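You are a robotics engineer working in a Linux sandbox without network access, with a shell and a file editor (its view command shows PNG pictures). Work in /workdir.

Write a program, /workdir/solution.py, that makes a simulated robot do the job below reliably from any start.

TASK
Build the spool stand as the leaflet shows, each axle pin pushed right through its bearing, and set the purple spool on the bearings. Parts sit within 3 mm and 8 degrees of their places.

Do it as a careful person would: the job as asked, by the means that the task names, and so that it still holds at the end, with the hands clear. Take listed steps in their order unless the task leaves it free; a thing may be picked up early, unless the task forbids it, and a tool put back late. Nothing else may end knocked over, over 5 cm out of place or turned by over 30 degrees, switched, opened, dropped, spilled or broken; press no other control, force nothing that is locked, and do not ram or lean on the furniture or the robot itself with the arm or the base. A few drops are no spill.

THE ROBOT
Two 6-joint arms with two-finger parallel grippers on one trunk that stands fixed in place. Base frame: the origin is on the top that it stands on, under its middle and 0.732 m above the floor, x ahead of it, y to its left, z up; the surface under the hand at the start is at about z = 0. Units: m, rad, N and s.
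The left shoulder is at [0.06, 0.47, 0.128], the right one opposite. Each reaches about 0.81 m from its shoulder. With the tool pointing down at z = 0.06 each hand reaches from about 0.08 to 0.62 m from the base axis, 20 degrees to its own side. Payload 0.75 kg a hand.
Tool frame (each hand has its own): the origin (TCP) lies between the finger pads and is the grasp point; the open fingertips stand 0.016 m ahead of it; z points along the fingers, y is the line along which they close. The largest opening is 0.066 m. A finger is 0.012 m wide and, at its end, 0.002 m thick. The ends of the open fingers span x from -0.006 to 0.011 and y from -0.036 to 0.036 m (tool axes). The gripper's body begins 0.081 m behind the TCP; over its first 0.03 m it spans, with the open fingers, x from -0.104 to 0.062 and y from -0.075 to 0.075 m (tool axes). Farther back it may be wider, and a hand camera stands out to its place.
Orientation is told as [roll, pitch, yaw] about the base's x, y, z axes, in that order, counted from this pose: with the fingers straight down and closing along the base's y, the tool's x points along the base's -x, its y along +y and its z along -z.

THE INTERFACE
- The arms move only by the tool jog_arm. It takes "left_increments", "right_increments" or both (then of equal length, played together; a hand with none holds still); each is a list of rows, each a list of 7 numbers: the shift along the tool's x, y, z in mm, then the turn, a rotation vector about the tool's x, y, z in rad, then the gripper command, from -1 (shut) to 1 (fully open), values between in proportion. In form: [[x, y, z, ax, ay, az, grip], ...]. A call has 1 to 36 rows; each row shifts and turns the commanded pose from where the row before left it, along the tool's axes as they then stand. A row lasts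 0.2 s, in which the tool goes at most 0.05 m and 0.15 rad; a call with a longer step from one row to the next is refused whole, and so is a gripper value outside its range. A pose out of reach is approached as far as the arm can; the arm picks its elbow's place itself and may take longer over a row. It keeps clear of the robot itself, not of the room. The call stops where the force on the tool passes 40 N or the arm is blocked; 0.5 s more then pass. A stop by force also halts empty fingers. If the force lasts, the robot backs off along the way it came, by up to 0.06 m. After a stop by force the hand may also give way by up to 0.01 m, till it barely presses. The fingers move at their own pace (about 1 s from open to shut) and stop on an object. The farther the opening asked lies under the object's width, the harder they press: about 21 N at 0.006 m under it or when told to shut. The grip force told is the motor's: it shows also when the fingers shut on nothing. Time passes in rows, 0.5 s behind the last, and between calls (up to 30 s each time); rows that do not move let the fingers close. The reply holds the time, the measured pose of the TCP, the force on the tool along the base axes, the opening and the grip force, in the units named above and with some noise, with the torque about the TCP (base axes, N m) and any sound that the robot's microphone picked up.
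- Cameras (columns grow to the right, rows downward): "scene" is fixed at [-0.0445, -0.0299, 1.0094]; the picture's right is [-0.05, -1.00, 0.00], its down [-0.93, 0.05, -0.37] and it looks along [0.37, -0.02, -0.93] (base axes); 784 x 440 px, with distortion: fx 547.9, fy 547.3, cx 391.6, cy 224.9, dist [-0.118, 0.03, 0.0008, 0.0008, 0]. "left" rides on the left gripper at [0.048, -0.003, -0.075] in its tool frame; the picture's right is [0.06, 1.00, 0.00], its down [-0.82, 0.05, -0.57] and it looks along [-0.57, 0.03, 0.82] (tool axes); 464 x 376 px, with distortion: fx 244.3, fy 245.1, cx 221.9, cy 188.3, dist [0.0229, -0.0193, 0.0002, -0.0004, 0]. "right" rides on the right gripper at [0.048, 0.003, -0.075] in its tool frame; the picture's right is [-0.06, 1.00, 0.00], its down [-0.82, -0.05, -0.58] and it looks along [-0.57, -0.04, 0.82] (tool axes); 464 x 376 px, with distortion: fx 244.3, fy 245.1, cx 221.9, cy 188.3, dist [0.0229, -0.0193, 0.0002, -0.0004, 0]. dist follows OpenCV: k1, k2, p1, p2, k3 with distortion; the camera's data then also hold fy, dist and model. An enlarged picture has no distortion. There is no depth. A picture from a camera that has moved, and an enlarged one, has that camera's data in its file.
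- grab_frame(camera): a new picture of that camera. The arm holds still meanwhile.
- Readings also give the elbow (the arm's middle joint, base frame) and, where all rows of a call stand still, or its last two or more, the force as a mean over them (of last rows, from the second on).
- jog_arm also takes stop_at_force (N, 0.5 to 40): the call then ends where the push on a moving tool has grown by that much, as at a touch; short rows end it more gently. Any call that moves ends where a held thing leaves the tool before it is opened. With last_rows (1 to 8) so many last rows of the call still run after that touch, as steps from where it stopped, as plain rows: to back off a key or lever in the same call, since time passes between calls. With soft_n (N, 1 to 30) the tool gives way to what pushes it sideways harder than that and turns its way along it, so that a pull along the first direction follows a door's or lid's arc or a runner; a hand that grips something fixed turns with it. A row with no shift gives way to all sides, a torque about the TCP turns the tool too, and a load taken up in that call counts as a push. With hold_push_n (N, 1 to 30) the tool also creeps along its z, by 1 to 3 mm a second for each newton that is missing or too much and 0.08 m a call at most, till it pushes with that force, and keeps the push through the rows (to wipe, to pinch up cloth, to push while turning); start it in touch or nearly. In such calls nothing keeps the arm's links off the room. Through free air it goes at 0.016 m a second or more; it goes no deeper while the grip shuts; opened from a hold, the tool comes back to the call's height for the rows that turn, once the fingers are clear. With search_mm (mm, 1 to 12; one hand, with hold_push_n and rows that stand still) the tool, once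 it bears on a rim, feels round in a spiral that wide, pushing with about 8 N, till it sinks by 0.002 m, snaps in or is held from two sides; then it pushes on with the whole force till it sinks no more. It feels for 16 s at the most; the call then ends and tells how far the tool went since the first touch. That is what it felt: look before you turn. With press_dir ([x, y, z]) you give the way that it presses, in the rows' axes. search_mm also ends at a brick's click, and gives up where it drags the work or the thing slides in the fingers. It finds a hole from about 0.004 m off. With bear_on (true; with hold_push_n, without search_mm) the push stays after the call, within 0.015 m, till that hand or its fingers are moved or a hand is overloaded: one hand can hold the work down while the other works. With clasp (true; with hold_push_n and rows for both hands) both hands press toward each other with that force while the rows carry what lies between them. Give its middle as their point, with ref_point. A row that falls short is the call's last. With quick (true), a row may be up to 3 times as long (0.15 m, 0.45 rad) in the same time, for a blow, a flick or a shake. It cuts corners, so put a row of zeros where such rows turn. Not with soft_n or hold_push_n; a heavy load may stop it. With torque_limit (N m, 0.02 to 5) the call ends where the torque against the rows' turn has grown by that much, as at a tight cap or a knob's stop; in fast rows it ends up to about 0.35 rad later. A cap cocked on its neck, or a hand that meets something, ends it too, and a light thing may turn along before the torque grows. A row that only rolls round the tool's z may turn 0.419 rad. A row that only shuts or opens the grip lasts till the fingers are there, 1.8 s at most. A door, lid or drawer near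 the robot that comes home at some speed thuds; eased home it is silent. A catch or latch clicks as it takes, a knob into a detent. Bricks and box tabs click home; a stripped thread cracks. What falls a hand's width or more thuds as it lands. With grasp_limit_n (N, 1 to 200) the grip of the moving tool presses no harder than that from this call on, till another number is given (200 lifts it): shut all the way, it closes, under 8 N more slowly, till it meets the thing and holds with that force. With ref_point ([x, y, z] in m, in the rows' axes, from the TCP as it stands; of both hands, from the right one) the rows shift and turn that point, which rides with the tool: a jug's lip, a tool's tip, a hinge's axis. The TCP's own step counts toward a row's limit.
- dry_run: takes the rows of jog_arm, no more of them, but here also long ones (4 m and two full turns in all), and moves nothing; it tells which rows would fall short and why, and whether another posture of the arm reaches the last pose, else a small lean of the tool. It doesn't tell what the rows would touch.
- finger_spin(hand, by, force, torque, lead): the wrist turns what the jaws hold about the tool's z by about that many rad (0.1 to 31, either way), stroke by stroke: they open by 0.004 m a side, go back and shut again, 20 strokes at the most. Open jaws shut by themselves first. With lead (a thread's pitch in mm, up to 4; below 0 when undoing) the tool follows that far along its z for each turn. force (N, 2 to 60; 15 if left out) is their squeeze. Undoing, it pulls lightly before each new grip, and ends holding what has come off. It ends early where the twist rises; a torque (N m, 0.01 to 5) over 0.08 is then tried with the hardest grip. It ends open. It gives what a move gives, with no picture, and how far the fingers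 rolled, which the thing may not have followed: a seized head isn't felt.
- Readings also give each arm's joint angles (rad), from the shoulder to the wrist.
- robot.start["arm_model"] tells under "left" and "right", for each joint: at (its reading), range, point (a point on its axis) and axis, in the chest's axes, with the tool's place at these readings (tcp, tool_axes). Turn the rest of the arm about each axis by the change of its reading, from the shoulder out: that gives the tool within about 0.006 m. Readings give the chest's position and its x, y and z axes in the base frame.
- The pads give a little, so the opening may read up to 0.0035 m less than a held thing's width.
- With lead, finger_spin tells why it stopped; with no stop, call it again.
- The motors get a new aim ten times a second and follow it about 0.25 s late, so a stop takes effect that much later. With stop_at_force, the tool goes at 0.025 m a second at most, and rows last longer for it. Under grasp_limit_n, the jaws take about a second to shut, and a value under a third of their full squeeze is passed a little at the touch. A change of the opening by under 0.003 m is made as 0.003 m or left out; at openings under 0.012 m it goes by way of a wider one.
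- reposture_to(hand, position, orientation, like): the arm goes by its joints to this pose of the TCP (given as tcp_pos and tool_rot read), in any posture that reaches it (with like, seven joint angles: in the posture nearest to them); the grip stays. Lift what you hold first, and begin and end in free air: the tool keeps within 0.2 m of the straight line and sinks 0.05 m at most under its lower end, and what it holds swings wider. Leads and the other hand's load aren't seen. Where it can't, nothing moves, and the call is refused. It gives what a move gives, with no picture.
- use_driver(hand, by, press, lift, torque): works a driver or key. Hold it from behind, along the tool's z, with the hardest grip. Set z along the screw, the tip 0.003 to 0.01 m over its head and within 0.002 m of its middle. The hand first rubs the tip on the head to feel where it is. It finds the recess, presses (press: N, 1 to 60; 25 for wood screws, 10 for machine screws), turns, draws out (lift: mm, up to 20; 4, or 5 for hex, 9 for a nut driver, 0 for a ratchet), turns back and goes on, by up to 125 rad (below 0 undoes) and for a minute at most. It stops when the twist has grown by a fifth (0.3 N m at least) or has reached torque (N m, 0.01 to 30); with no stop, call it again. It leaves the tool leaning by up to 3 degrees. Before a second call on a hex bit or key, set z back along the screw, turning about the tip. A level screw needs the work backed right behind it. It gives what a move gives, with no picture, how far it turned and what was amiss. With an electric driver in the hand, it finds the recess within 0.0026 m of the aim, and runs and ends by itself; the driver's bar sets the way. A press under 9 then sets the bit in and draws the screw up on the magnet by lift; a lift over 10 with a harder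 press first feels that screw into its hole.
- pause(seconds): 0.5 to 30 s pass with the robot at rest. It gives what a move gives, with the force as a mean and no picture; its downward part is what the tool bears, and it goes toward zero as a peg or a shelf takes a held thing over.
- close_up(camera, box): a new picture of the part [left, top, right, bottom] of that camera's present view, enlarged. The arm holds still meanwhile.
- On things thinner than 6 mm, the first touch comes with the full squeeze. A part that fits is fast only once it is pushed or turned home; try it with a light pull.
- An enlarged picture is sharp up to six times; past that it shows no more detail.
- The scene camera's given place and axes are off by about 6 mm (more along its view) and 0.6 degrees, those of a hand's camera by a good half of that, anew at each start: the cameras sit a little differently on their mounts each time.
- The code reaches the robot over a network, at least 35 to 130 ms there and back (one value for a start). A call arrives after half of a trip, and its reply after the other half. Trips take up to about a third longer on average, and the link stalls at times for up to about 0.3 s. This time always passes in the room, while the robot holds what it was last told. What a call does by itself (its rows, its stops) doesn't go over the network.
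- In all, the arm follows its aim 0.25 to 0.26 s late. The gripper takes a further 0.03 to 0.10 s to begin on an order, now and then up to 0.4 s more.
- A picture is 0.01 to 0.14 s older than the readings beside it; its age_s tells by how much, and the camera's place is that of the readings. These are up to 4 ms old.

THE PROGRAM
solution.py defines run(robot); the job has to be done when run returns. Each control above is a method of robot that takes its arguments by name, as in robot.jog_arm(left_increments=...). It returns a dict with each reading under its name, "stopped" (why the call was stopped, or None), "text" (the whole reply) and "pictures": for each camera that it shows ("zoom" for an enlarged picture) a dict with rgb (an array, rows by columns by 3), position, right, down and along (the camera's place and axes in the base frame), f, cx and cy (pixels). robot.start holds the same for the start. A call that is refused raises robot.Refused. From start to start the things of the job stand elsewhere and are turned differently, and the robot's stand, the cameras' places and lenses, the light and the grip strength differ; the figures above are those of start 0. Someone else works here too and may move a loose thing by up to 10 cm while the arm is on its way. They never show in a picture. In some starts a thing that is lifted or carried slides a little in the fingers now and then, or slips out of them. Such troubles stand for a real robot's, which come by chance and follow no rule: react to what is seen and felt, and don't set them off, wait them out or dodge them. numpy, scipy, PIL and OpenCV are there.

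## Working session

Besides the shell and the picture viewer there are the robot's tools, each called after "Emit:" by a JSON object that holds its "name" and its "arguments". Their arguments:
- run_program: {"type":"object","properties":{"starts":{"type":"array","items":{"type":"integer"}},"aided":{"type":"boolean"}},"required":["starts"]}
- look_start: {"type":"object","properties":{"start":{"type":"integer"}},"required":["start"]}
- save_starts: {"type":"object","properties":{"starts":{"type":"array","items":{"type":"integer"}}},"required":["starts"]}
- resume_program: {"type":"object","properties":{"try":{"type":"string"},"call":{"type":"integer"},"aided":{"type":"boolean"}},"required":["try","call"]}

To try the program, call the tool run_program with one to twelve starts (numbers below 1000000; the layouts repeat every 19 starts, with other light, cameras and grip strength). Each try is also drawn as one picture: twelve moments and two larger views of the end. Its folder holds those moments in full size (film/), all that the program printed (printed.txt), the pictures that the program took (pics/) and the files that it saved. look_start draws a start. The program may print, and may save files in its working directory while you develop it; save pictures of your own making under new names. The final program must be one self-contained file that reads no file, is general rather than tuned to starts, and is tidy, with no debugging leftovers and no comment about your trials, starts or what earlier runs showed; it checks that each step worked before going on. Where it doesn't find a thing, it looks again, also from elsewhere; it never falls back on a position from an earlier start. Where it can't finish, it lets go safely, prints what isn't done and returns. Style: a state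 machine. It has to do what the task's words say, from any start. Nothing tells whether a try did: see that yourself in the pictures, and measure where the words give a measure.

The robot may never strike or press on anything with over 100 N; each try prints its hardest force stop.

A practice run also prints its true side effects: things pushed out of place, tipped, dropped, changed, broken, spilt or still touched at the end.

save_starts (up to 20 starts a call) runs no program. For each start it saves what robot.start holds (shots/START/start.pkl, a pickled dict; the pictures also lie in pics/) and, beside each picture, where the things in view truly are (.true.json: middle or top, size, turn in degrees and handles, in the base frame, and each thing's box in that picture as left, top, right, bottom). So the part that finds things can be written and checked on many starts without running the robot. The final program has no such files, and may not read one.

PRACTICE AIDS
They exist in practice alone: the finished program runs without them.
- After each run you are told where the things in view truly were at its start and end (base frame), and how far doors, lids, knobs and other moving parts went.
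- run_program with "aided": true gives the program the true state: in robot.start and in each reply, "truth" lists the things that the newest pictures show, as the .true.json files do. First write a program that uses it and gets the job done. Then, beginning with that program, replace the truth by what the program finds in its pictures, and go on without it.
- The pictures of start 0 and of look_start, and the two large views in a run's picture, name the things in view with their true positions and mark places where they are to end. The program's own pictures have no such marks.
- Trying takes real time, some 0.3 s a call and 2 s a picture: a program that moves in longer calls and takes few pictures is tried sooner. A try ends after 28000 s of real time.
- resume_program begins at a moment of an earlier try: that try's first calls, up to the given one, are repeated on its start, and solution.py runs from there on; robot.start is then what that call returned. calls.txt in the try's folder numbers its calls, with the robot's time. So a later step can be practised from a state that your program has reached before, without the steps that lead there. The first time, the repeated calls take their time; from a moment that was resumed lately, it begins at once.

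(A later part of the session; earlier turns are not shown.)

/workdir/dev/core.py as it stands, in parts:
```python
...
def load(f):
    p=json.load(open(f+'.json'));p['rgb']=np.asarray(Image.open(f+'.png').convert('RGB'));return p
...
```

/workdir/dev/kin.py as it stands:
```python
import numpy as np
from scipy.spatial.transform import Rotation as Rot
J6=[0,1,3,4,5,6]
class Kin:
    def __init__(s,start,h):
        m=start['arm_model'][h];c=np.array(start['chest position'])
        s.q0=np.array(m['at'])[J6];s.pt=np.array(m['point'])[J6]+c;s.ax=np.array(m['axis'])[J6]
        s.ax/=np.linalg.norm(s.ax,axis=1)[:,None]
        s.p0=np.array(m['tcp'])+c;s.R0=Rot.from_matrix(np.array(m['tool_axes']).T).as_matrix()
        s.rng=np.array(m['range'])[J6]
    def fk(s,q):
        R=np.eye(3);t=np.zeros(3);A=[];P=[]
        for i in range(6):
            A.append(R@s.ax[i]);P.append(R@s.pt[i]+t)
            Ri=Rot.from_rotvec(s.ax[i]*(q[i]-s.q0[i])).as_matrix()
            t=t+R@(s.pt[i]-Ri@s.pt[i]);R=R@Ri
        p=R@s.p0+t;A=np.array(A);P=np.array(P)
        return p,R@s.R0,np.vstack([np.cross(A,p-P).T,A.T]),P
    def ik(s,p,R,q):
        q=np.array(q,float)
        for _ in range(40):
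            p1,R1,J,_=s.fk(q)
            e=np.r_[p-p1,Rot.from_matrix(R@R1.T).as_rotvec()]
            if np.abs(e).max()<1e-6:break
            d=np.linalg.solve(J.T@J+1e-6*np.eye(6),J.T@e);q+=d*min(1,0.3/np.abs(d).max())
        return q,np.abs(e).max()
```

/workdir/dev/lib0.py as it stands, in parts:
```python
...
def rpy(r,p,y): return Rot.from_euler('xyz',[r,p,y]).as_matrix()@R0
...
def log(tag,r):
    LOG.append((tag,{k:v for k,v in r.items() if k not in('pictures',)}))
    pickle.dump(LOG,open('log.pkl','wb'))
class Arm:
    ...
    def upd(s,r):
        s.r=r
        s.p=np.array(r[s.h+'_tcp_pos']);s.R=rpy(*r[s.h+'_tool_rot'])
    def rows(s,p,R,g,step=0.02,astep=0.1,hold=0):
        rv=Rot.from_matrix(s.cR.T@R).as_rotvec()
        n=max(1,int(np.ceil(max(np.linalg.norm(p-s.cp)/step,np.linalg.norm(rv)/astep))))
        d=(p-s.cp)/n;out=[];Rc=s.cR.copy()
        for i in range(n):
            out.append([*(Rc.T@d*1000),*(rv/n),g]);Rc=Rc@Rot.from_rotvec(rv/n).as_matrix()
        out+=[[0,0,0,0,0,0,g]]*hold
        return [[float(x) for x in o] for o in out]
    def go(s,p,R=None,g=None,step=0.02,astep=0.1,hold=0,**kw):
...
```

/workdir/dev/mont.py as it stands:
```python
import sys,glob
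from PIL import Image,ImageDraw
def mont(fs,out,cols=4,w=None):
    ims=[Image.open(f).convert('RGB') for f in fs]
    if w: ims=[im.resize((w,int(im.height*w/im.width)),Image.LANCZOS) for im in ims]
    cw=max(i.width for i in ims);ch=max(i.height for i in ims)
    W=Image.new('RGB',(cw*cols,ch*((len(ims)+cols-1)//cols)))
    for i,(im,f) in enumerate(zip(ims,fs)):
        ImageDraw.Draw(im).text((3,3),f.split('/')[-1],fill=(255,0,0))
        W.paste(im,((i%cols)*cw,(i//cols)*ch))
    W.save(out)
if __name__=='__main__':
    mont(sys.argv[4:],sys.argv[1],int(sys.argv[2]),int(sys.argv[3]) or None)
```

View /tmp/b.png

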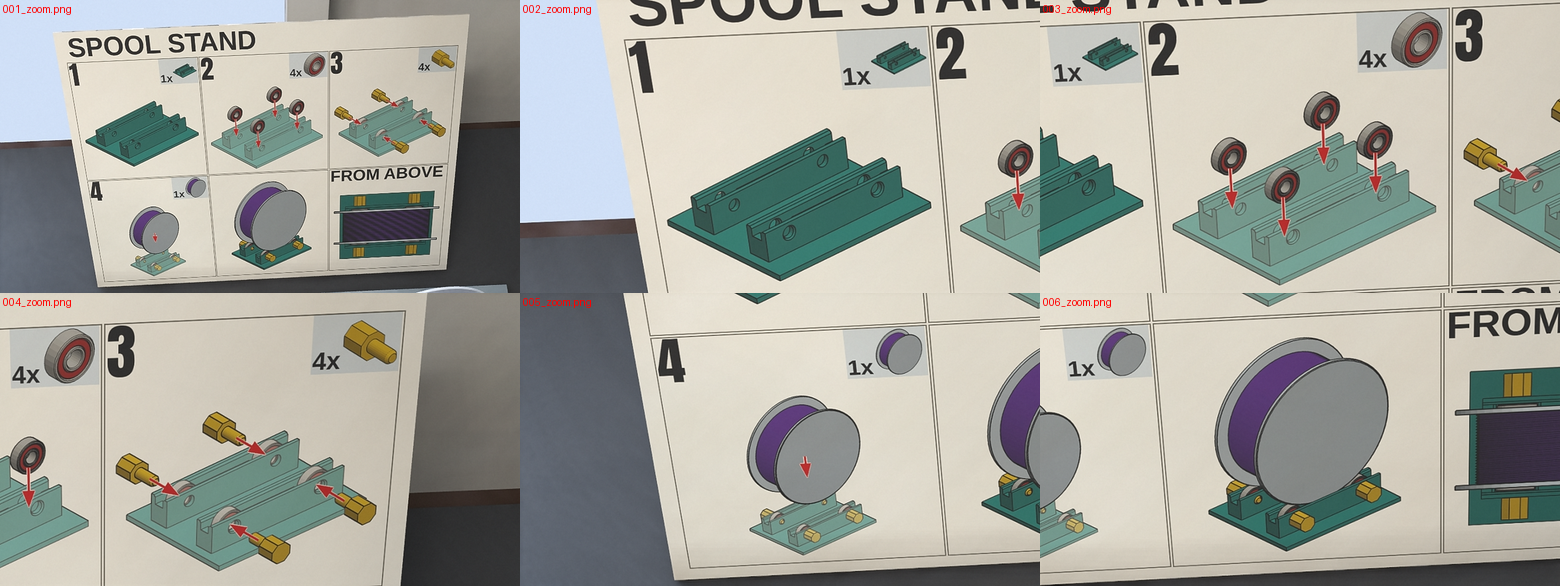

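```bash
cd /workdir; export OMP_NUM_THREADS=1; cat > dev/an_db.py <<'EOF'
import sys;sys.path.insert(0,'dev')
import pickle,numpy as np
from kin import *
np.set_printoptions(precision=1,suppress=True,linewidth=170)
def grav(K,q):
    p,R,J,P=K.fk(q);A=J[3:].T
    # point masses: mid upper arm, mid forearm, hand
    ms=[(1,(P[1]+P[2])/2,1.0),(2,(P[2]+P[3])/2,0.8),(5,p-R[:,2]*.11,0.9)]
    tau=np.zeros(6)
    for k,c,m in ms:
        for i in range(k+1): tau[i]+=A[i]@np.cross(c-P[i],[0,0,-9.81*m])
    return tau
for S in(3,6,8,9):
    L=pickle.load(open(f'runs/006_start{S}/log.pkl','rb'));st=pickle.load(open(f'shots/{S}/start.pkl','rb'))
    for h in('left','right'):
        K=Kin(st,h);prev=None;rows=[]
        for i,(tag,r) in enumerate(L):
            if tag[1]!=h: continue
            q=np.array(r[h+'_joint angles'])[J6]
            if tag[0]=='go':
                if 'out of reach' in r['text']: break
                qc,_=K.ik(tag[2],tag[3],q)
                if prev is not None: rows.append((qc-q,q-prev,grav(K,q)))
            prev=q
        E=np.array([r[0] for r in rows])*1e3;D=np.array([r[1] for r in rows])*1e3;Gv=np.array([r[2] for r in rows])
        print(S,h,len(rows))
        for j in range(6):
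            ok=np.abs(D[:,j])>8;s=np.sign(D[ok,j]);g=Gv[ok,j]
            X=np.c_[s,g,s*np.abs(g)] if j in(1,2) else np.c_[s,g] if j in(3,4) else s[:,None]
            c=np.linalg.lstsq(X,E[ok,j],rcond=None)[0]
            print('   J',j+1,c,'rms',(E[ok,j]-X@c).std().round(1),'g',g.min().round(1),g.max().round(1),end=';')
            if j==2:print()
        print()
EOF
python3 dev/an_db.py; python3 - <<'EOF'
import pickle,numpy as np
st=pickle.load(open('/workdir/shots/0/start.pkl','rb'))
print(st['arm_model']['left']);print([k for k in st]);print({k:v for k,v in st['pictures']['left'].items() if k!='rgb'})
EOF
```

```text
{'at': [0.56706, -0.11537, 0.0, 1.45159, -0.00175, 1.81026, 0.56758], 'range': [[-3.05433, 3.05433], [-1.81514, 1.22173], [0.0, 0.0], [0.03491, 3.10669], [-3.05433, 3.05433], [-1.8326, 2.19911], [-3.05433, 3.05433]], 'point': [[0.06, 0.47, -0.048], [0.06, 0.47, 0.0], [0.06, 0.47, 0.0], [0.0808, 0.4568, 0.3049], [0.2448, 0.3523, 0.3514], [0.3269, 0.3, 0.3746], [0.3265, 0.3004, 0.2699]], 'axis': [[0.0, 0.0, -1.0], [0.5372, 0.8435, 0.0], [0.0, 0.0, 0.0], [0.5372, 0.8435, 0.0], [-0.8204, 0.5225, -0.2324], [0.5369, 0.8437, 0.0017], [0.0032, -0.0041, 1.0]], 'slides': [False, False, False, False, False, False, False], 'tcp': [0.3263, 0.3008, 0.1749], 'tool_axes': [[-1.0, -0.0016, 0.0024], [-0.0016, 1.0, 0.0041], [-0.0025, 0.0041, -1.0]]}
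['stopped', 'text', 't', 'left_tcp_pos', 'left_tool_rot', 'left_wrist_force', 'left_ft_torque', 'left_width', 'left_grasp_force', 'left_joint angles', 'left_elbow', 'right_tcp_pos', 'right_tool_rot', 'right_wrist_force', 'right_ft_torque', 'right_width', 'right_grasp_force', 'right_joint angles', 'right_elbow', 'chest position', 'chest axes', 'pictures', 'arm_model']
{'position': array([0.278 , 0.2977, 0.3773]), 'right': array([-0.0604,  0.9982,  0.0019]), 'down': array([0.8178, 0.0484, 0.5735]), 'along': array([ 0.5724,  0.0361, -0.8192]), 'f': 244.3, 'cx': 221.9, 'cy': 188.3, 'fy': 245.1, 'dist': array([ 0.0229, -0.0193,  0.0002, -0.0004,  0.    ]), 'model': 'radial', 'age_s': 0.044}Traceback (most recent call last):
  File "/workdir/dev/an_db.py", line 19, in <module>
    q=np.array(r[h+'_joint angles'])[J6]
               ~^^^^^^^^^^^^^^^^^^^
KeyError: 'left_joint angles'
```

```bash
cd /workdir; export OMP_NUM_THREADS=1; python3 - <<'EOF'
import pickle,numpy as np
L=pickle.load(open('runs/006_start3/log.pkl','rb'))
for tag,r in L[:8]: print(tag[:2],[k for k in r])
print(L[2][1]['text']);print(L[3][1]['text']);print(L[4][1]['text'])
EOF
```

```text
('rep', 'right') ['stopped', 'text', 't', 'left_tcp_pos', 'left_tool_rot', 'left_wrist_force', 'left_ft_torque', 'left_width', 'left_grasp_force', 'left_joint angles', 'left_elbow', 'right_tcp_pos', 'right_tool_rot', 'right_wrist_force', 'right_ft_torque', 'right_width', 'right_grasp_force', 'right_joint angles', 'right_elbow', 'chest position', 'chest axes', 'truth']
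('rep', 'left') ['stopped', 'text', 't', 'left_tcp_pos', 'left_tool_rot', 'left_wrist_force', 'left_ft_torque', 'left_width', 'left_grasp_force', 'left_joint angles', 'left_elbow', 'right_tcp_pos', 'right_tool_rot', 'right_wrist_force', 'right_ft_torque', 'right_width', 'right_grasp_force', 'right_joint angles', 'right_elbow', 'chest position', 'chest axes', 'truth']
('go', 'left') ['stopped', 'text', 't', 'left_tcp_pos', 'left_tool_rot', 'left_wrist_force', 'left_ft_torque', 'left_width', 'left_grasp_force', 'left_joint angles', 'left_elbow', 'right_tcp_pos', 'right_tool_rot', 'right_wrist_force', 'right_ft_torque', 'right_width', 'right_grasp_force', 'right_joint angles', 'right_elbow', "left joints allow a turn about the tool's z of", 'chest position', 'chest axes', 'truth']
('pic', 'left') ['stopped', 'text', 'taken', 'truth']
('zoom', 'left') ['stopped', 'text', '1.94 times; it has an f, cx and cy of its own', 'truth']
('go', 'left') ['stopped', 'text', 't', 'left_tcp_pos', 'left_tool_rot', 'left_wrist_force', 'left_ft_torque', 'left_width', 'left_grasp_force', 'left_joint angles', 'left_elbow', 'right_tcp_pos', 'right_tool_rot', 'right_wrist_force', 'right_ft_torque', 'right_width', 'right_grasp_force', 'right_joint angles', 'right_elbow', "left joints allow a turn about the tool's z of", 'chest position', 'chest axes', 'truth']
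('pic', 'left') ['stopped', 'text', 'taken', 'truth']
('go', 'left') ['stopped', 'text', 't', 'left_tcp_pos', 'left_tool_rot', 'left_wrist_force', 'left_ft_torque', 'left_width', 'left_grasp_force', 'left_joint angles', 'left_elbow', 'right_tcp_pos', 'right_tool_rot', 'right_wrist_force', 'right_ft_torque', 'right_width', 'right_grasp_force', 'right_joint angles', 'right_elbow', "left joints allow a turn about the tool's z of", 'chest position', 'chest axes', 'truth']
t: 5.8
left_tcp_pos: [0.2483, 0.0424, 0.1179]
left_tool_rot: [0.012, -0.272, 0.03]
left_wrist_force: [-3.9, 15.4, -4.0]
left_ft_torque: [-0.36, 0.02, -0.08]
left_width: 0.066
left_grasp_force: 0.0
left_joint angles: [1.269, 0.365, 0.0, 1.466, -0.279, 1.26, 1.377]
left_elbow: [0.1081, 0.315, 0.3871]
right_tcp_pos: [0.3021, -0.3486, 0.2527]
right_tool_rot: [-0.016, 0.024, -0.005]
right_wrist_force: [9.8, 5.9, 4.7]
right_ft_torque: [-0.09, 0.27, -0.05]
right_width: 0.066
right_grasp_force: 0.1
right_joint angles: [0.468, -0.271, 0.0, 1.777, -0.002, 1.665, 0.469]
right_elbow: [0.04, -0.4799, 0.4329]
left joints allow a turn about the tool's z of: [4.363, -1.571]
chest position: [0.0001, 0.0001, 0.128]
chest axes: [[1.0, 0.0, 0.0], [0.0, 1.0, 0.0], [0.0, 0.0, 1.0]]
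taken
1.94 times; it has an f, cx and cy of its own
```

```bash
cd /workdir; export OMP_NUM_THREADS=1; sed -i "s/if tag\[1\]!=h: continue/if tag[1]!=h or tag[0] in('pic','zoom'): continue/" dev/an_db.py; python3 dev/an_db.py
```

```text
3 left 12
   J 1 [3.5] rms 2.3 g 0.0 0.0;   J 2 [-5.8 -4.   4.1] rms 3.1 g 5.3 7.5;   J 3 [171.1  -1.1 -47.6] rms 4.6 g 3.2 3.4;
   J 4 [  3.5 -17.5] rms 4.1 g -0.1 0.3;   J 5 [ 5.2 -3.7] rms 3.7 g -0.0 0.3;   J 6 [6.4] rms 4.6 g -0.0 0.0;
3 right 12
   J 1 [3.7] rms 3.6 g 0.0 0.0;   J 2 [ 8.8 -3.   2. ] rms 3.9 g 6.1 8.7;   J 3 [ 56.2  -2.2 -13.4] rms 6.0 g 3.1 3.6;
   J 4 [  4.9 -24.5] rms 2.3 g -0.3 0.2;   J 5 [  5.6 -12.3] rms 4.7 g -0.1 0.2;   J 6 [4.3] rms 3.9 g -0.0 0.0;
6 left 12
   J 1 [1.] rms 2.0 g 0.0 0.0;   J 2 [15.1 -3.3  0.6] rms 3.5 g 6.7 8.9;   J 3 [-82.5  -0.3  26.6] rms 5.4 g 3.4 3.5;
   J 4 [  4.  -23.7] rms 1.8 g -0.1 0.3;   J 5 [  4.8 -20.8] rms 4.9 g -0.0 0.2;   J 6 [5.9] rms 4.3 g -0.0 0.0;
6 right 25
   J 1 [3.] rms 1.7 g 0.0 0.0;   J 2 [14.3 -3.2  1.2] rms 3.6 g 2.9 7.9;   J 3 [ 86.1  -1.6 -21.8] rms 6.7 g 3.2 3.7;
   J 4 [  4.4 -10.8] rms 2.9 g -0.2 0.2;   J 5 [ 6.6 -2.7] rms 3.5 g -0.1 0.3;   J 6 [4.3] rms 3.6 g -0.0 0.0;
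8 left 12
   J 1 [3.6] rms 2.5 g 0.0 0.0;   J 2 [12.7 -3.5  1.6] rms 4.7 g 6.3 8.5;   J 3 [-343.7   -0.6  106.2] rms 4.1 g 3.3 3.5;
   J 4 [  3.  -17.4] rms 4.7 g -0.1 0.3;   J 5 [  5.9 -10.5] rms 4.3 g -0.0 0.3;   J 6 [5.] rms 3.5 g -0.0 0.0;
8 right 25
   J 1 [4.4] rms 2.9 g 0.0 0.0;   J 2 [10.2 -3.3  1.5] rms 4.2 g 2.9 7.3;   J 3 [10.3 -2.6  0.4] rms 5.5 g 3.3 3.7;
   J 4 [  5.1 -15.4] rms 3.7 g -0.2 0.2;   J 5 [5.2 0.3] rms 5.0 g -0.1 0.3;   J 6 [5.9] rms 4.0 g -0.0 0.0;
9 left 12
   J 1 [1.8] rms 2.1 g 0.0 0.0;   J 2 [37.3 -3.  -1.8] rms 2.8 g 6.6 8.9;   J 3 [-373.7   -0.8  113.1] rms 3.9 g 3.4 3.5;
   J 4 [ 3.6 -2.6] rms 3.6 g -0.2 0.3;   J 5 [6.9 1. ] rms 5.4 g -0.0 0.2;   J 6 [5.5] rms 3.3 g -0.0 0.0;
9 right 25
   J 1 [4.2] rms 2.4 g 0.0 0.0;   J 2 [21.3 -3.1 -0.1] rms 3.9 g 2.9 8.0;   J 3 [-8.5 -2.1  4.8] rms 8.2 g 3.2 3.7;
   J 4 [  4.7 -17.1] rms 2.8 g -0.2 0.2;   J 5 [4.9 1.7] rms 5.2 g -0.1 0.3;   J 6 [4.8] rms 3.0 g -0.0 0.0;
```

```bash
cd /workdir; cat dev/lib0.py dev/kin.py > solution.py; cat >> solution.py <<'EOF'
def run(robot):
    import io,contextlib
    out=[]
    a=Arm(robot,'left');K=Kin(robot.start,'left')
    pos=[0.33,0.12,0.16]
    r=robot.reposture_to(hand='left',position=pos,orientation=[0,0,0]);a.upd(r);a.cp=np.array(pos);a.cR=rpy(0,0,0)
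    q0,_=K.ik(a.cp,a.cR,np.array(r['left_joint angles'])[J6])
    out.append((r['t'],q0,np.array(r['left_joint angles'])[J6]))
    amp=np.array([1,2.5,2,1.5,1.5,1.5])*1e-3
    seq=list(range(0,17,2))+list(range(14,-17,-2))+list(range(-14,17,2))+[16]*4+[0]*6+[-16,-16,0,16,16,0,-20,0,20,0]
    for k in seq:
        q=q0+amp*k;p,R,_,_=K.fk(q)
        with contextlib.redirect_stdout(io.StringIO()): r=a.go(p,R)
        out.append((r['t'],q,np.array(r['left_joint angles'])[J6],r['left_wrist_force']))
    pickle.dump(out,open('hy.pkl','wb'))
EOF
```

```text
(no output)
```

Emit:
{"name": "run_program", "arguments": {"starts": [0,3]}}

```text
start 0: the program ran to its end; ended at 54 s after 62 calls; force stops 0; side effects: none; picture: runs/007_start0/film.png
truly, at the start (base frame, m): ball bearing middle [0.384, 0.315, 0.02], turned 0.0 degrees; axle pin middle [0.271, 0.315, 0.017], turned -90.0 degrees; ball bearing middle [0.384, 0.267, 0.02], turned 0.0 degrees; axle pin middle [0.271, 0.263, 0.017], turned -90.0 degrees; ball bearing middle [0.384, 0.219, 0.02], turned 0.0 degrees; axle pin middle [0.271, 0.211, 0.017], turned -90.0 degrees; ball bearing middle [0.384, 0.171, 0.02], turned 0.0 degrees; axle pin middle [0.271, 0.159, 0.017], turned -90.0 degrees; small filament spool middle [0.372, -0.214, 0.079], turned 7.0 degrees; stand base middle [0.315, 0.025, 0.022], turned -90.0 degrees; stand kit board middle [0.325, 0.025, 0.009], turned -90.0 degrees
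truly, at the end (base frame, m): ball bearing middle [0.384, 0.315, 0.02], turned 0.0 degrees; axle pin middle [0.271, 0.315, 0.017], turned -90.0 degrees; ball bearing middle [0.384, 0.267, 0.02], turned 0.0 degrees; axle pin middle [0.271, 0.263, 0.017], turned -90.0 degrees; ball bearing middle [0.384, 0.219, 0.02], turned 0.0 degrees; axle pin middle [0.271, 0.211, 0.017], turned -90.0 degrees; ball bearing middle [0.384, 0.171, 0.02], turned 0.0 degrees; axle pin middle [0.271, 0.159, 0.017], turned -90.0 degrees; small filament spool middle [0.372, -0.214, 0.079], turned 7.0 degrees; stand base middle [0.315, 0.025, 0.022], turned -90.0 degrees; stand kit board middle [0.325, 0.025, 0.009], turned -90.0 degrees; spool stand leaflet middle [0.591, -0.045, 0.133], turned -90.0 degrees

start 3: the program ran to its end; ended at 51 s after 62 calls; force stops 0; side effects: none; picture: runs/007_start3/film.png
truly, at the start (base frame, m): ball bearing middle [0.284, 0.315, 0.02], turned 0.0 degrees; axle pin middle [0.171, 0.315, 0.017], turned -90.0 degrees; ball bearing middle [0.284, 0.267, 0.02], turned 0.0 degrees; axle pin middle [0.171, 0.263, 0.017], turned -90.0 degrees; ball bearing middle [0.284, 0.219, 0.02], turned 0.0 degrees; axle pin middle [0.171, 0.211, 0.017], turned -90.0 degrees; ball bearing middle [0.284, 0.171, 0.02], turned 0.0 degrees; axle pin middle [0.171, 0.159, 0.017], turned -90.0 degrees; small filament spool middle [0.227, -0.233, 0.079], turned 8.0 degrees; stand base middle [0.215, 0.025, 0.022], turned -90.0 degrees; stand kit board middle [0.225, 0.025, 0.009], turned -90.0 degrees; spool stand leaflet middle [0.489, 0.025, 0.133], turned -90.0 degrees
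truly, at the end (base frame, m): ball bearing middle [0.284, 0.315, 0.02], turned 0.0 degrees; axle pin middle [0.171, 0.315, 0.017], turned -90.0 degrees; ball bearing middle [0.284, 0.267, 0.02], turned 0.0 degrees; axle pin middle [0.171, 0.263, 0.017], turned -90.0 degrees; ball bearing middle [0.284, 0.219, 0.02], turned 0.0 degrees; axle pin middle [0.171, 0.211, 0.017], turned -90.0 degrees; ball bearing middle [0.284, 0.171, 0.02], turned 0.0 degrees; axle pin middle [0.171, 0.159, 0.017], turned -90.0 degrees; small filament spool middle [0.227, -0.233, 0.079], turned 8.0 degrees; stand kit board middle [0.225, 0.025, 0.009], turned -90.0 degrees; stand base middle [0.215, 0.025, 0.022], turned -90.0 degrees; spool stand leaflet middle [0.489, 0.025, 0.133], turned -90.0 degrees
```

```bash
cd /workdir; python3 - <<'EOF'
import pickle,numpy as np
np.set_printoptions(precision=0,suppress=True,linewidth=170)
A=pickle.load(open('runs/007_start0/hy.pkl','rb'));B=pickle.load(open('runs/007_start3/hy.pkl','rb'))
q0=A[0][1]
f=lambda v:' '.join('%4d'%round(x) for x in v)
for a,b in zip(A,B):
    print('%5.1f'%a[0],'|',f((a[1]-q0)*1e3),'|',f((a[2]-q0)*1e3),'|',f((b[2]-B[0][1])*1e3))
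EOF
```

```text
  1.3 |    0    0    0    0    0    0 |   -2   -1   16   -3    2    0 |   -5    2   16    1    4   -4
  2.1 |    0    0    0    0    0    0 |    0    2   14   -3    0    2 |   -5    4   13    1    4   -4
  2.9 |    2    5    4    3    3    3 |    0    6   14    1   -2    2 |    1    8   13    1    4    2
  3.7 |    4   10    8    6    6    6 |    0   15   14    6    4    3 |    1   15   13    4    4    2
  4.5 |    6   15   12    9    9    9 |    5   16   16    6    4    9 |    4   20   13    9    7    5
  5.4 |    8   20   16   12   12   12 |    5   22   20    9    5    9 |    6   23   20    9    7    9
  6.2 |   10   25   20   15   15   15 |    9   25   25    9    7   12 |    8   29   21   15    9   10
  7.0 |   12   30   24   18   18   18 |   10   37   27   16   18   14 |    8   34   23   16   12   12
  7.8 |   14   35   28   21   21   21 |   14   37   30   16   18   17 |   13   39   27   18   18   17
  8.6 |   16   40   32   24   24   24 |   16   43   34   22   18   24 |   15   43   34   20   18   26
  9.4 |   14   35   28   21   21   21 |   16   44   34   23   19   24 |   15   43   35   20   21   26
 10.3 |   12   30   24   18   18   18 |   16   44   34   22   19   16 |   15   43   34   20   16   16
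 11.1 |   10   25   20   15   15   15 |   12   44   34   16   14   14 |   11   43   34   18   16   12
 11.9 |    8   20   16   12   12   12 |   10   44   27   15   14   12 |    9   43   28   13   14    9
 12.7 |    6   15   12    9    9    9 |    9   44   25   13   11   10 |    8   43   23   11   12    7
 13.6 |    4   10    8    6    6    6 |    7   44   18    9   11   10 |    4   43   23    6    9    5
 14.4 |    2    5    4    3    3    3 |    3   43   18    8    4    9 |    4   43   18    4    5    3
 15.2 |    0    0    0    0    0    0 |    3   43   13    4    4    0 |    2   43    7    2    5    2
 16.0 |   -2   -5   -4   -3   -3   -3 |    3   39    7   -4    2    0 |   -1   36    4    1    4   -2
 16.9 |   -4  -10   -8   -6   -6   -6 |    0   34    2   -4    0   -4 |   -3   30    4   -4   -2   -4
 17.8 |   -6  -15  -12   -9   -9   -9 |    0   32   -6   -8   -2   -4 |   -5   29   -3   -6   -2   -5
 18.6 |   -8  -20  -16  -12  -12  -12 |   -2   22   -6  -11  -14   -5 |   -5   22   -5  -15   -5   -7
 19.4 |  -10  -25  -20  -15  -15  -15 |   -5   16   -6  -13  -16   -7 |   -8   16  -12  -15   -7   -9
 20.2 |  -12  -30  -24  -18  -18  -18 |   -9   13  -10  -15  -16  -12 |  -13   11  -12  -15  -10  -14
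 21.0 |  -14  -35  -28  -21  -21  -21 |   -9    9  -15  -24  -17  -19 |  -13    6  -15  -22  -16  -25
 21.8 |  -16  -40  -32  -24  -24  -24 |  -11    4  -20  -22  -21  -19 |  -17    4  -24  -22  -19  -28
 22.7 |  -14  -35  -28  -21  -21  -21 |  -11    2  -22  -20  -21  -21 |  -17    1  -24  -24  -24  -19
 23.5 |  -12  -30  -24  -18  -18  -18 |  -11    2  -22  -18  -19  -21 |  -15    1  -22  -18  -23  -18
 24.3 |  -10  -25  -20  -15  -15  -15 |  -11    2  -20  -17  -16  -21 |  -13    1  -17  -18  -23  -14
 25.1 |   -8  -20  -16  -12  -12  -12 |  -11    2  -13  -15  -16  -12 |  -12    1  -12  -11  -16  -12
 25.9 |   -6  -15  -12   -9   -9   -9 |   -9    2  -12  -10   -9  -11 |  -10    1  -12  -10  -12  -11
 26.7 |   -4  -10   -8   -6   -6   -6 |   -5    2   -6   -6   -9   -9 |   -6    1   -8  -10  -10   -5
 27.6 |   -2   -5   -4   -3   -3   -3 |   -2    2   -5   -6   -9   -5 |   -5    1   -6   -4   -7   -5
 28.4 |    0    0    0    0    0    0 |   -2    2    2   -1   -9   -4 |   -1    4   -3   -4    0    0
 29.2 |    2    5    4    3    3    3 |    2    6    6   -1   -3    0 |    1    4    6    1    0    0
 30.0 |    4   10    8    6    6    6 |    3   13   13    2    4    2 |    4   18    6    2   11    5
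 30.9 |    6   15   12    9    9    9 |    5   20   14    8    9    9 |    4   22    6    8   11    5
 31.7 |    8   20   16   12   12   12 |    9   20   20    8    9   14 |    6   25   16   13    9   14
 32.5 |   10   25   20   15   15   15 |    9   27   23   13    9   14 |    8   30   21   15   16   16
 33.3 |   12   30   24   18   18   18 |   12   36   25   13   14   17 |    9   36   23   15   16   19
 34.1 |   14   35   28   21   21   21 |   12   37   32   18   14   17 |   11   37   30   20   18   19
 35.1 |   16   40   32   24   24   24 |   16   48   32   20   23   21 |   13   43   34   23   19   22
 36.0 |   16   40   32   24   24   24 |   16   48   34   20   25   21 |   13   43   34   25   19   22
 36.8 |   16   40   32   24   24   24 |   16   48   34   20   25   21 |   13   44   35   25   19   22
 37.6 |   16   40   32   24   24   24 |   17   50   34   20   25   21 |   13   44   35   25   19   22
 38.5 |   16   40   32   24   24   24 |   17   50   34   20   25   21 |   13   44   35   25   19   22
 39.5 |    0    0    0    0    0    0 |    7   44   13   -1    5    5 |    1   43   11    2    7    0
 40.3 |    0    0    0    0    0    0 |    3   44    7   -1    5    3 |    1   39   11    1    4    0
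 41.1 |    0    0    0    0    0    0 |    3   44    7   -1    5    3 |    1   39   11    1    4    0
 42.0 |    0    0    0    0    0    0 |    3   43    7   -1    5    3 |    1   39   11    1    4    0
 42.8 |    0    0    0    0    0    0 |    3   43    6   -1    5    3 |    1   39    9    1    4    0
 43.6 |    0    0    0    0    0    0 |    3   43    6   -1    5    3 |    1   37    9    1    4    0
 44.6 |  -16  -40  -32  -24  -24  -24 |   -9    6  -22  -24  -16  -21 |  -15    2  -24  -20  -19  -21
 45.4 |  -16  -40  -32  -24  -24  -24 |   -9    6  -24  -24  -17  -21 |  -15    2  -24  -20  -23  -23
 46.4 |    0    0    0    0    0    0 |    0    4    6   -3  -10    2 |   -1    9   -6   -6   -3    0
 47.5 |   16   40   32   24   24   24 |   16   43   30   18   18   24 |   15   50   27   20   14   24
 48.3 |   16   40   32   24   24   24 |   16   43   32   22   18   24 |   16   50   28   20   14   24
 49.3 |    0    0    0    0    0    0 |    3   43    9    1    5    5 |    6   46    7    1    2    7
 50.5 |  -20  -50  -40  -30  -30  -30 |  -14   -5  -31  -29  -24  -25 |  -15   -8  -29  -31  -24  -30
 51.7 |    0    0    0    0    0    0 |   -2    4   -3    1   -3   -4 |   -3    6   -3   -6   -7    2
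 52.7 |   20   50   40   30   30   30 |   21   57   35   25   25   31 |   16   57   32   25   32   28
 53.8 |    0    0    0    0    0    0 |    7   44   11   -1    7    7 |    4   41   11   -1    7    3
```

```bash
cd /workdir; python3 dev/mont.py /tmp/a.png 5 300 $(for s in $(seq 0 18); do echo shots/$s/pics/000_left.png; done); python3 - <<'EOF'
import pickle,numpy as np
from PIL import Image
ims=[]
for S in(3,6,8,9):
    L=pickle.load(open(f'/workdir/runs/006_start{S}/log.pkl','rb'))
    P=[t[2] for t,r in L if t[0]=='pic']
    ims.append(np.hstack([np.asarray(Image.fromarray(P[i]['rgb']).resize((300,243))) for i in(0,5,8,26,33)]))
Image.fromarray(np.vstack(ims)).save('/tmp/b.png')
EOF
```

```text
(no output)
```

View /tmp/a.png

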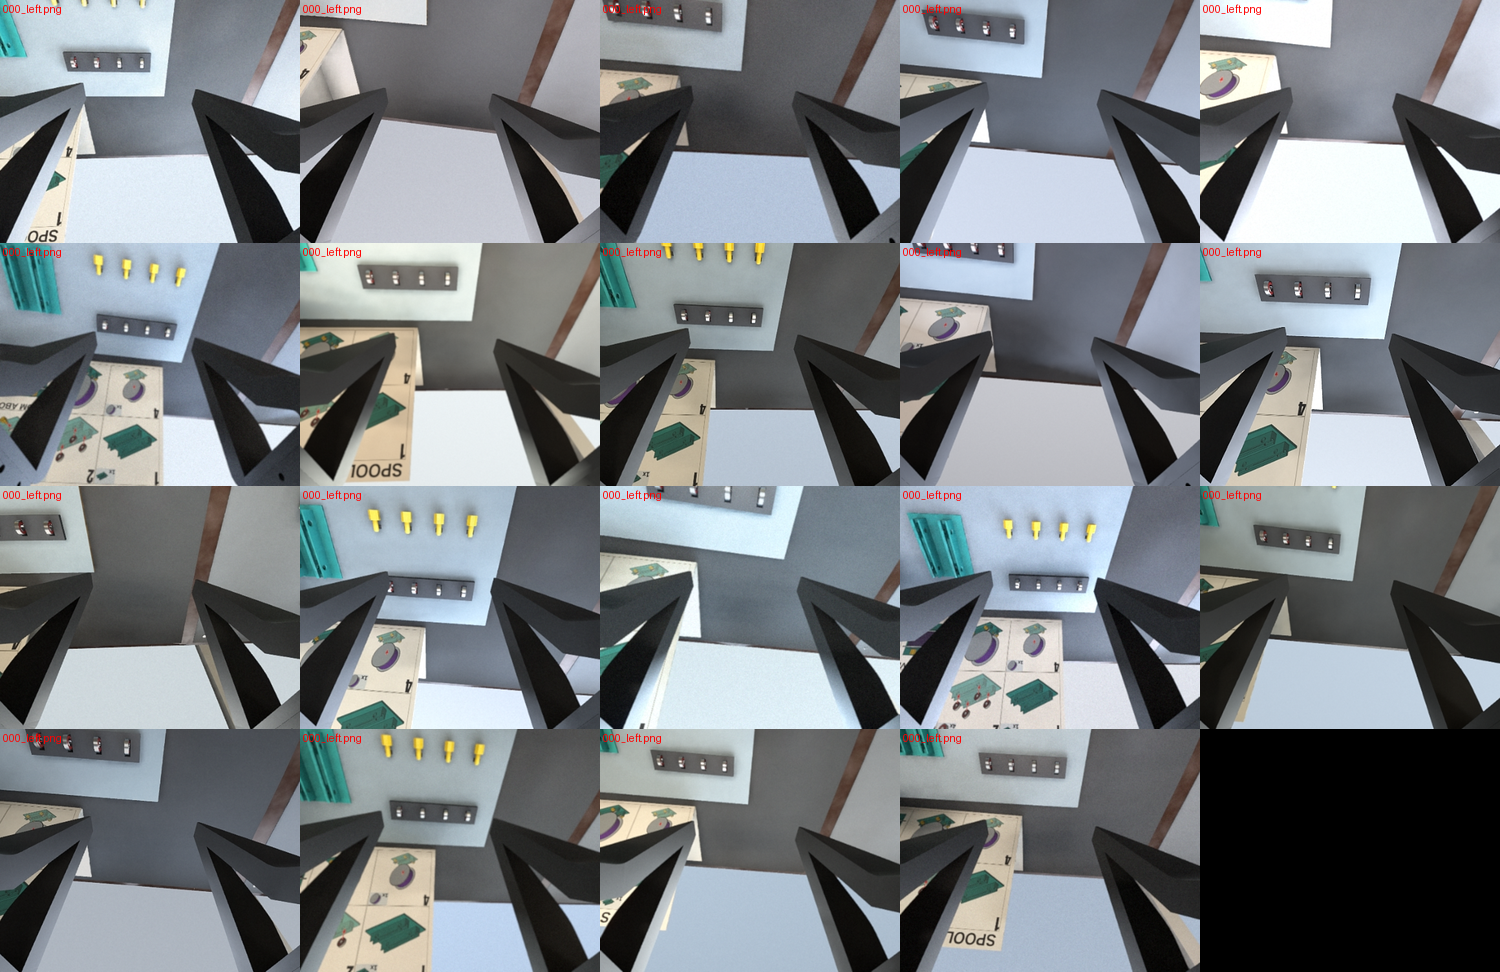

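View /tmp/b.png

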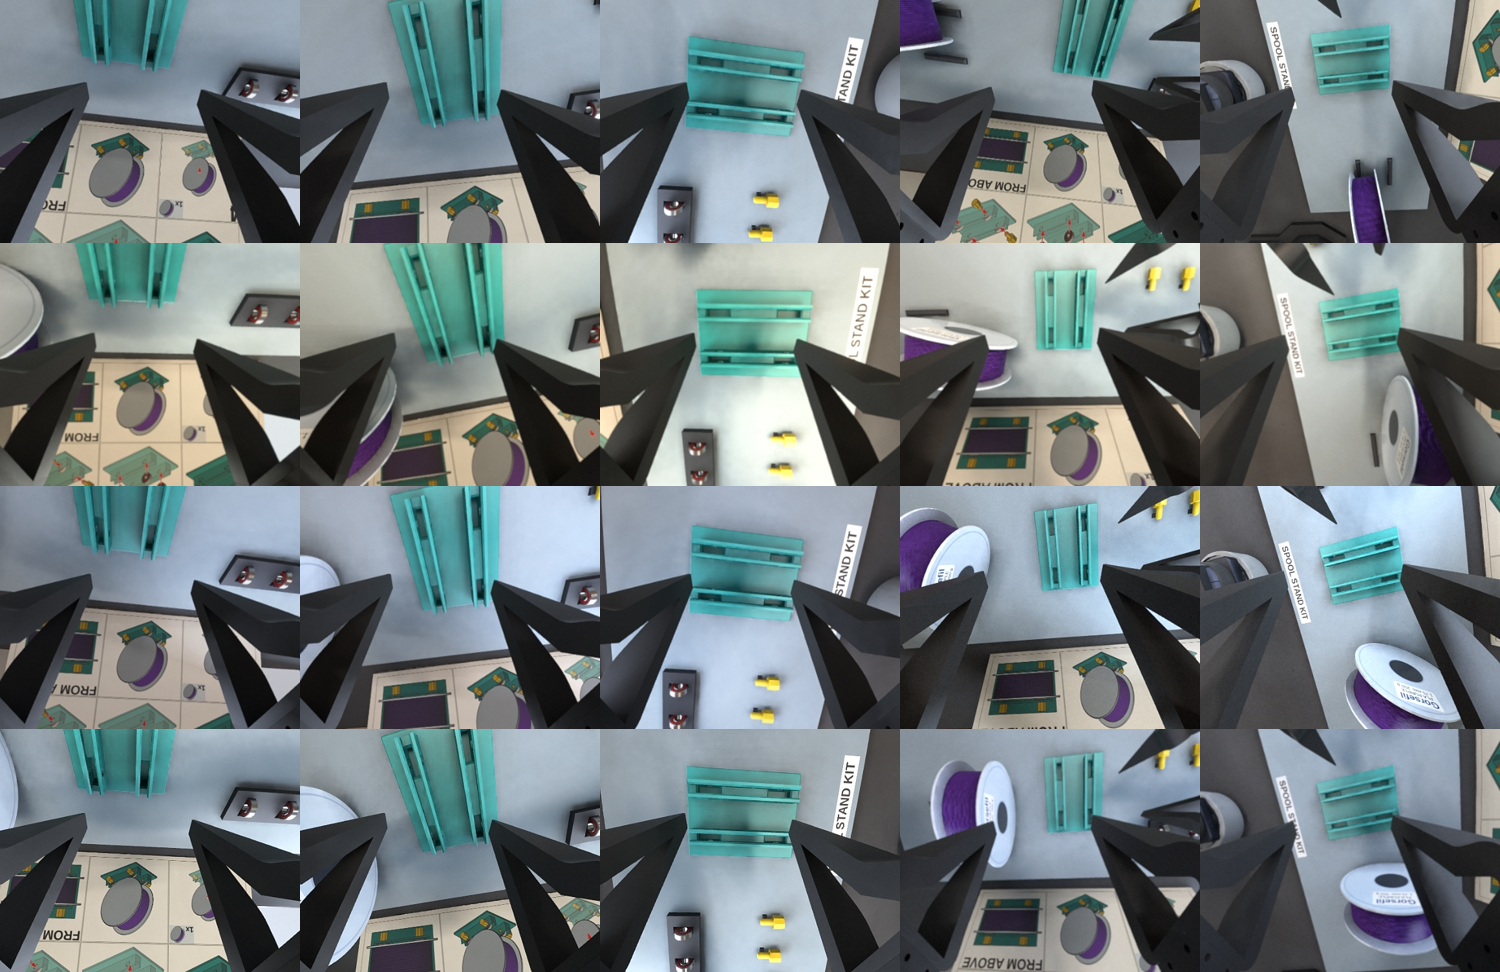

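```bash
cd /workdir; cat runs/005_start0/calls.txt | cut -c1-110 | head -45; python3 dev/mont.py /tmp/a.png 4 380 $(ls runs/005_start0/pics/0{0,1}*_{left,zoom}.png | sort | head -12)
```

```text
1 3.8 s jog_arm
2 5.6 s jog_arm
3 5.7 s grab_frame
4 5.8 s close_up
5 6.9 s jog_arm
6 7.0 s grab_frame
7 7.1 s close_up
8 7.2 s close_up
9 9.6 s jog_arm
10 10.8 s jog_arm
11 10.9 s grab_frame
12 11.0 s close_up
13 12.9 s jog_arm
14 13.0 s grab_frame
15 13.1 s close_up
16 17.5 s jog_arm
17 17.6 s grab_frame
18 17.7 s close_up
19 20.1 s jog_arm
20 20.2 s grab_frame
21 20.3 s close_up
22 21.9 s jog_arm
23 24.8 s jog_arm
24 26.4 s jog_arm
25 26.5 s grab_frame
26 30.3 s jog_arm
27 30.4 s grab_frame
28 31.8 s jog_arm
29 31.9 s grab_frame
30 33.4 s jog_arm
31 33.4 s grab_frame
32 37.3 s jog_arm
33 40.5 s jog_arm
34 43.0 s jog_arm
35 43.1 s grab_frame
36 43.2 s close_up
```

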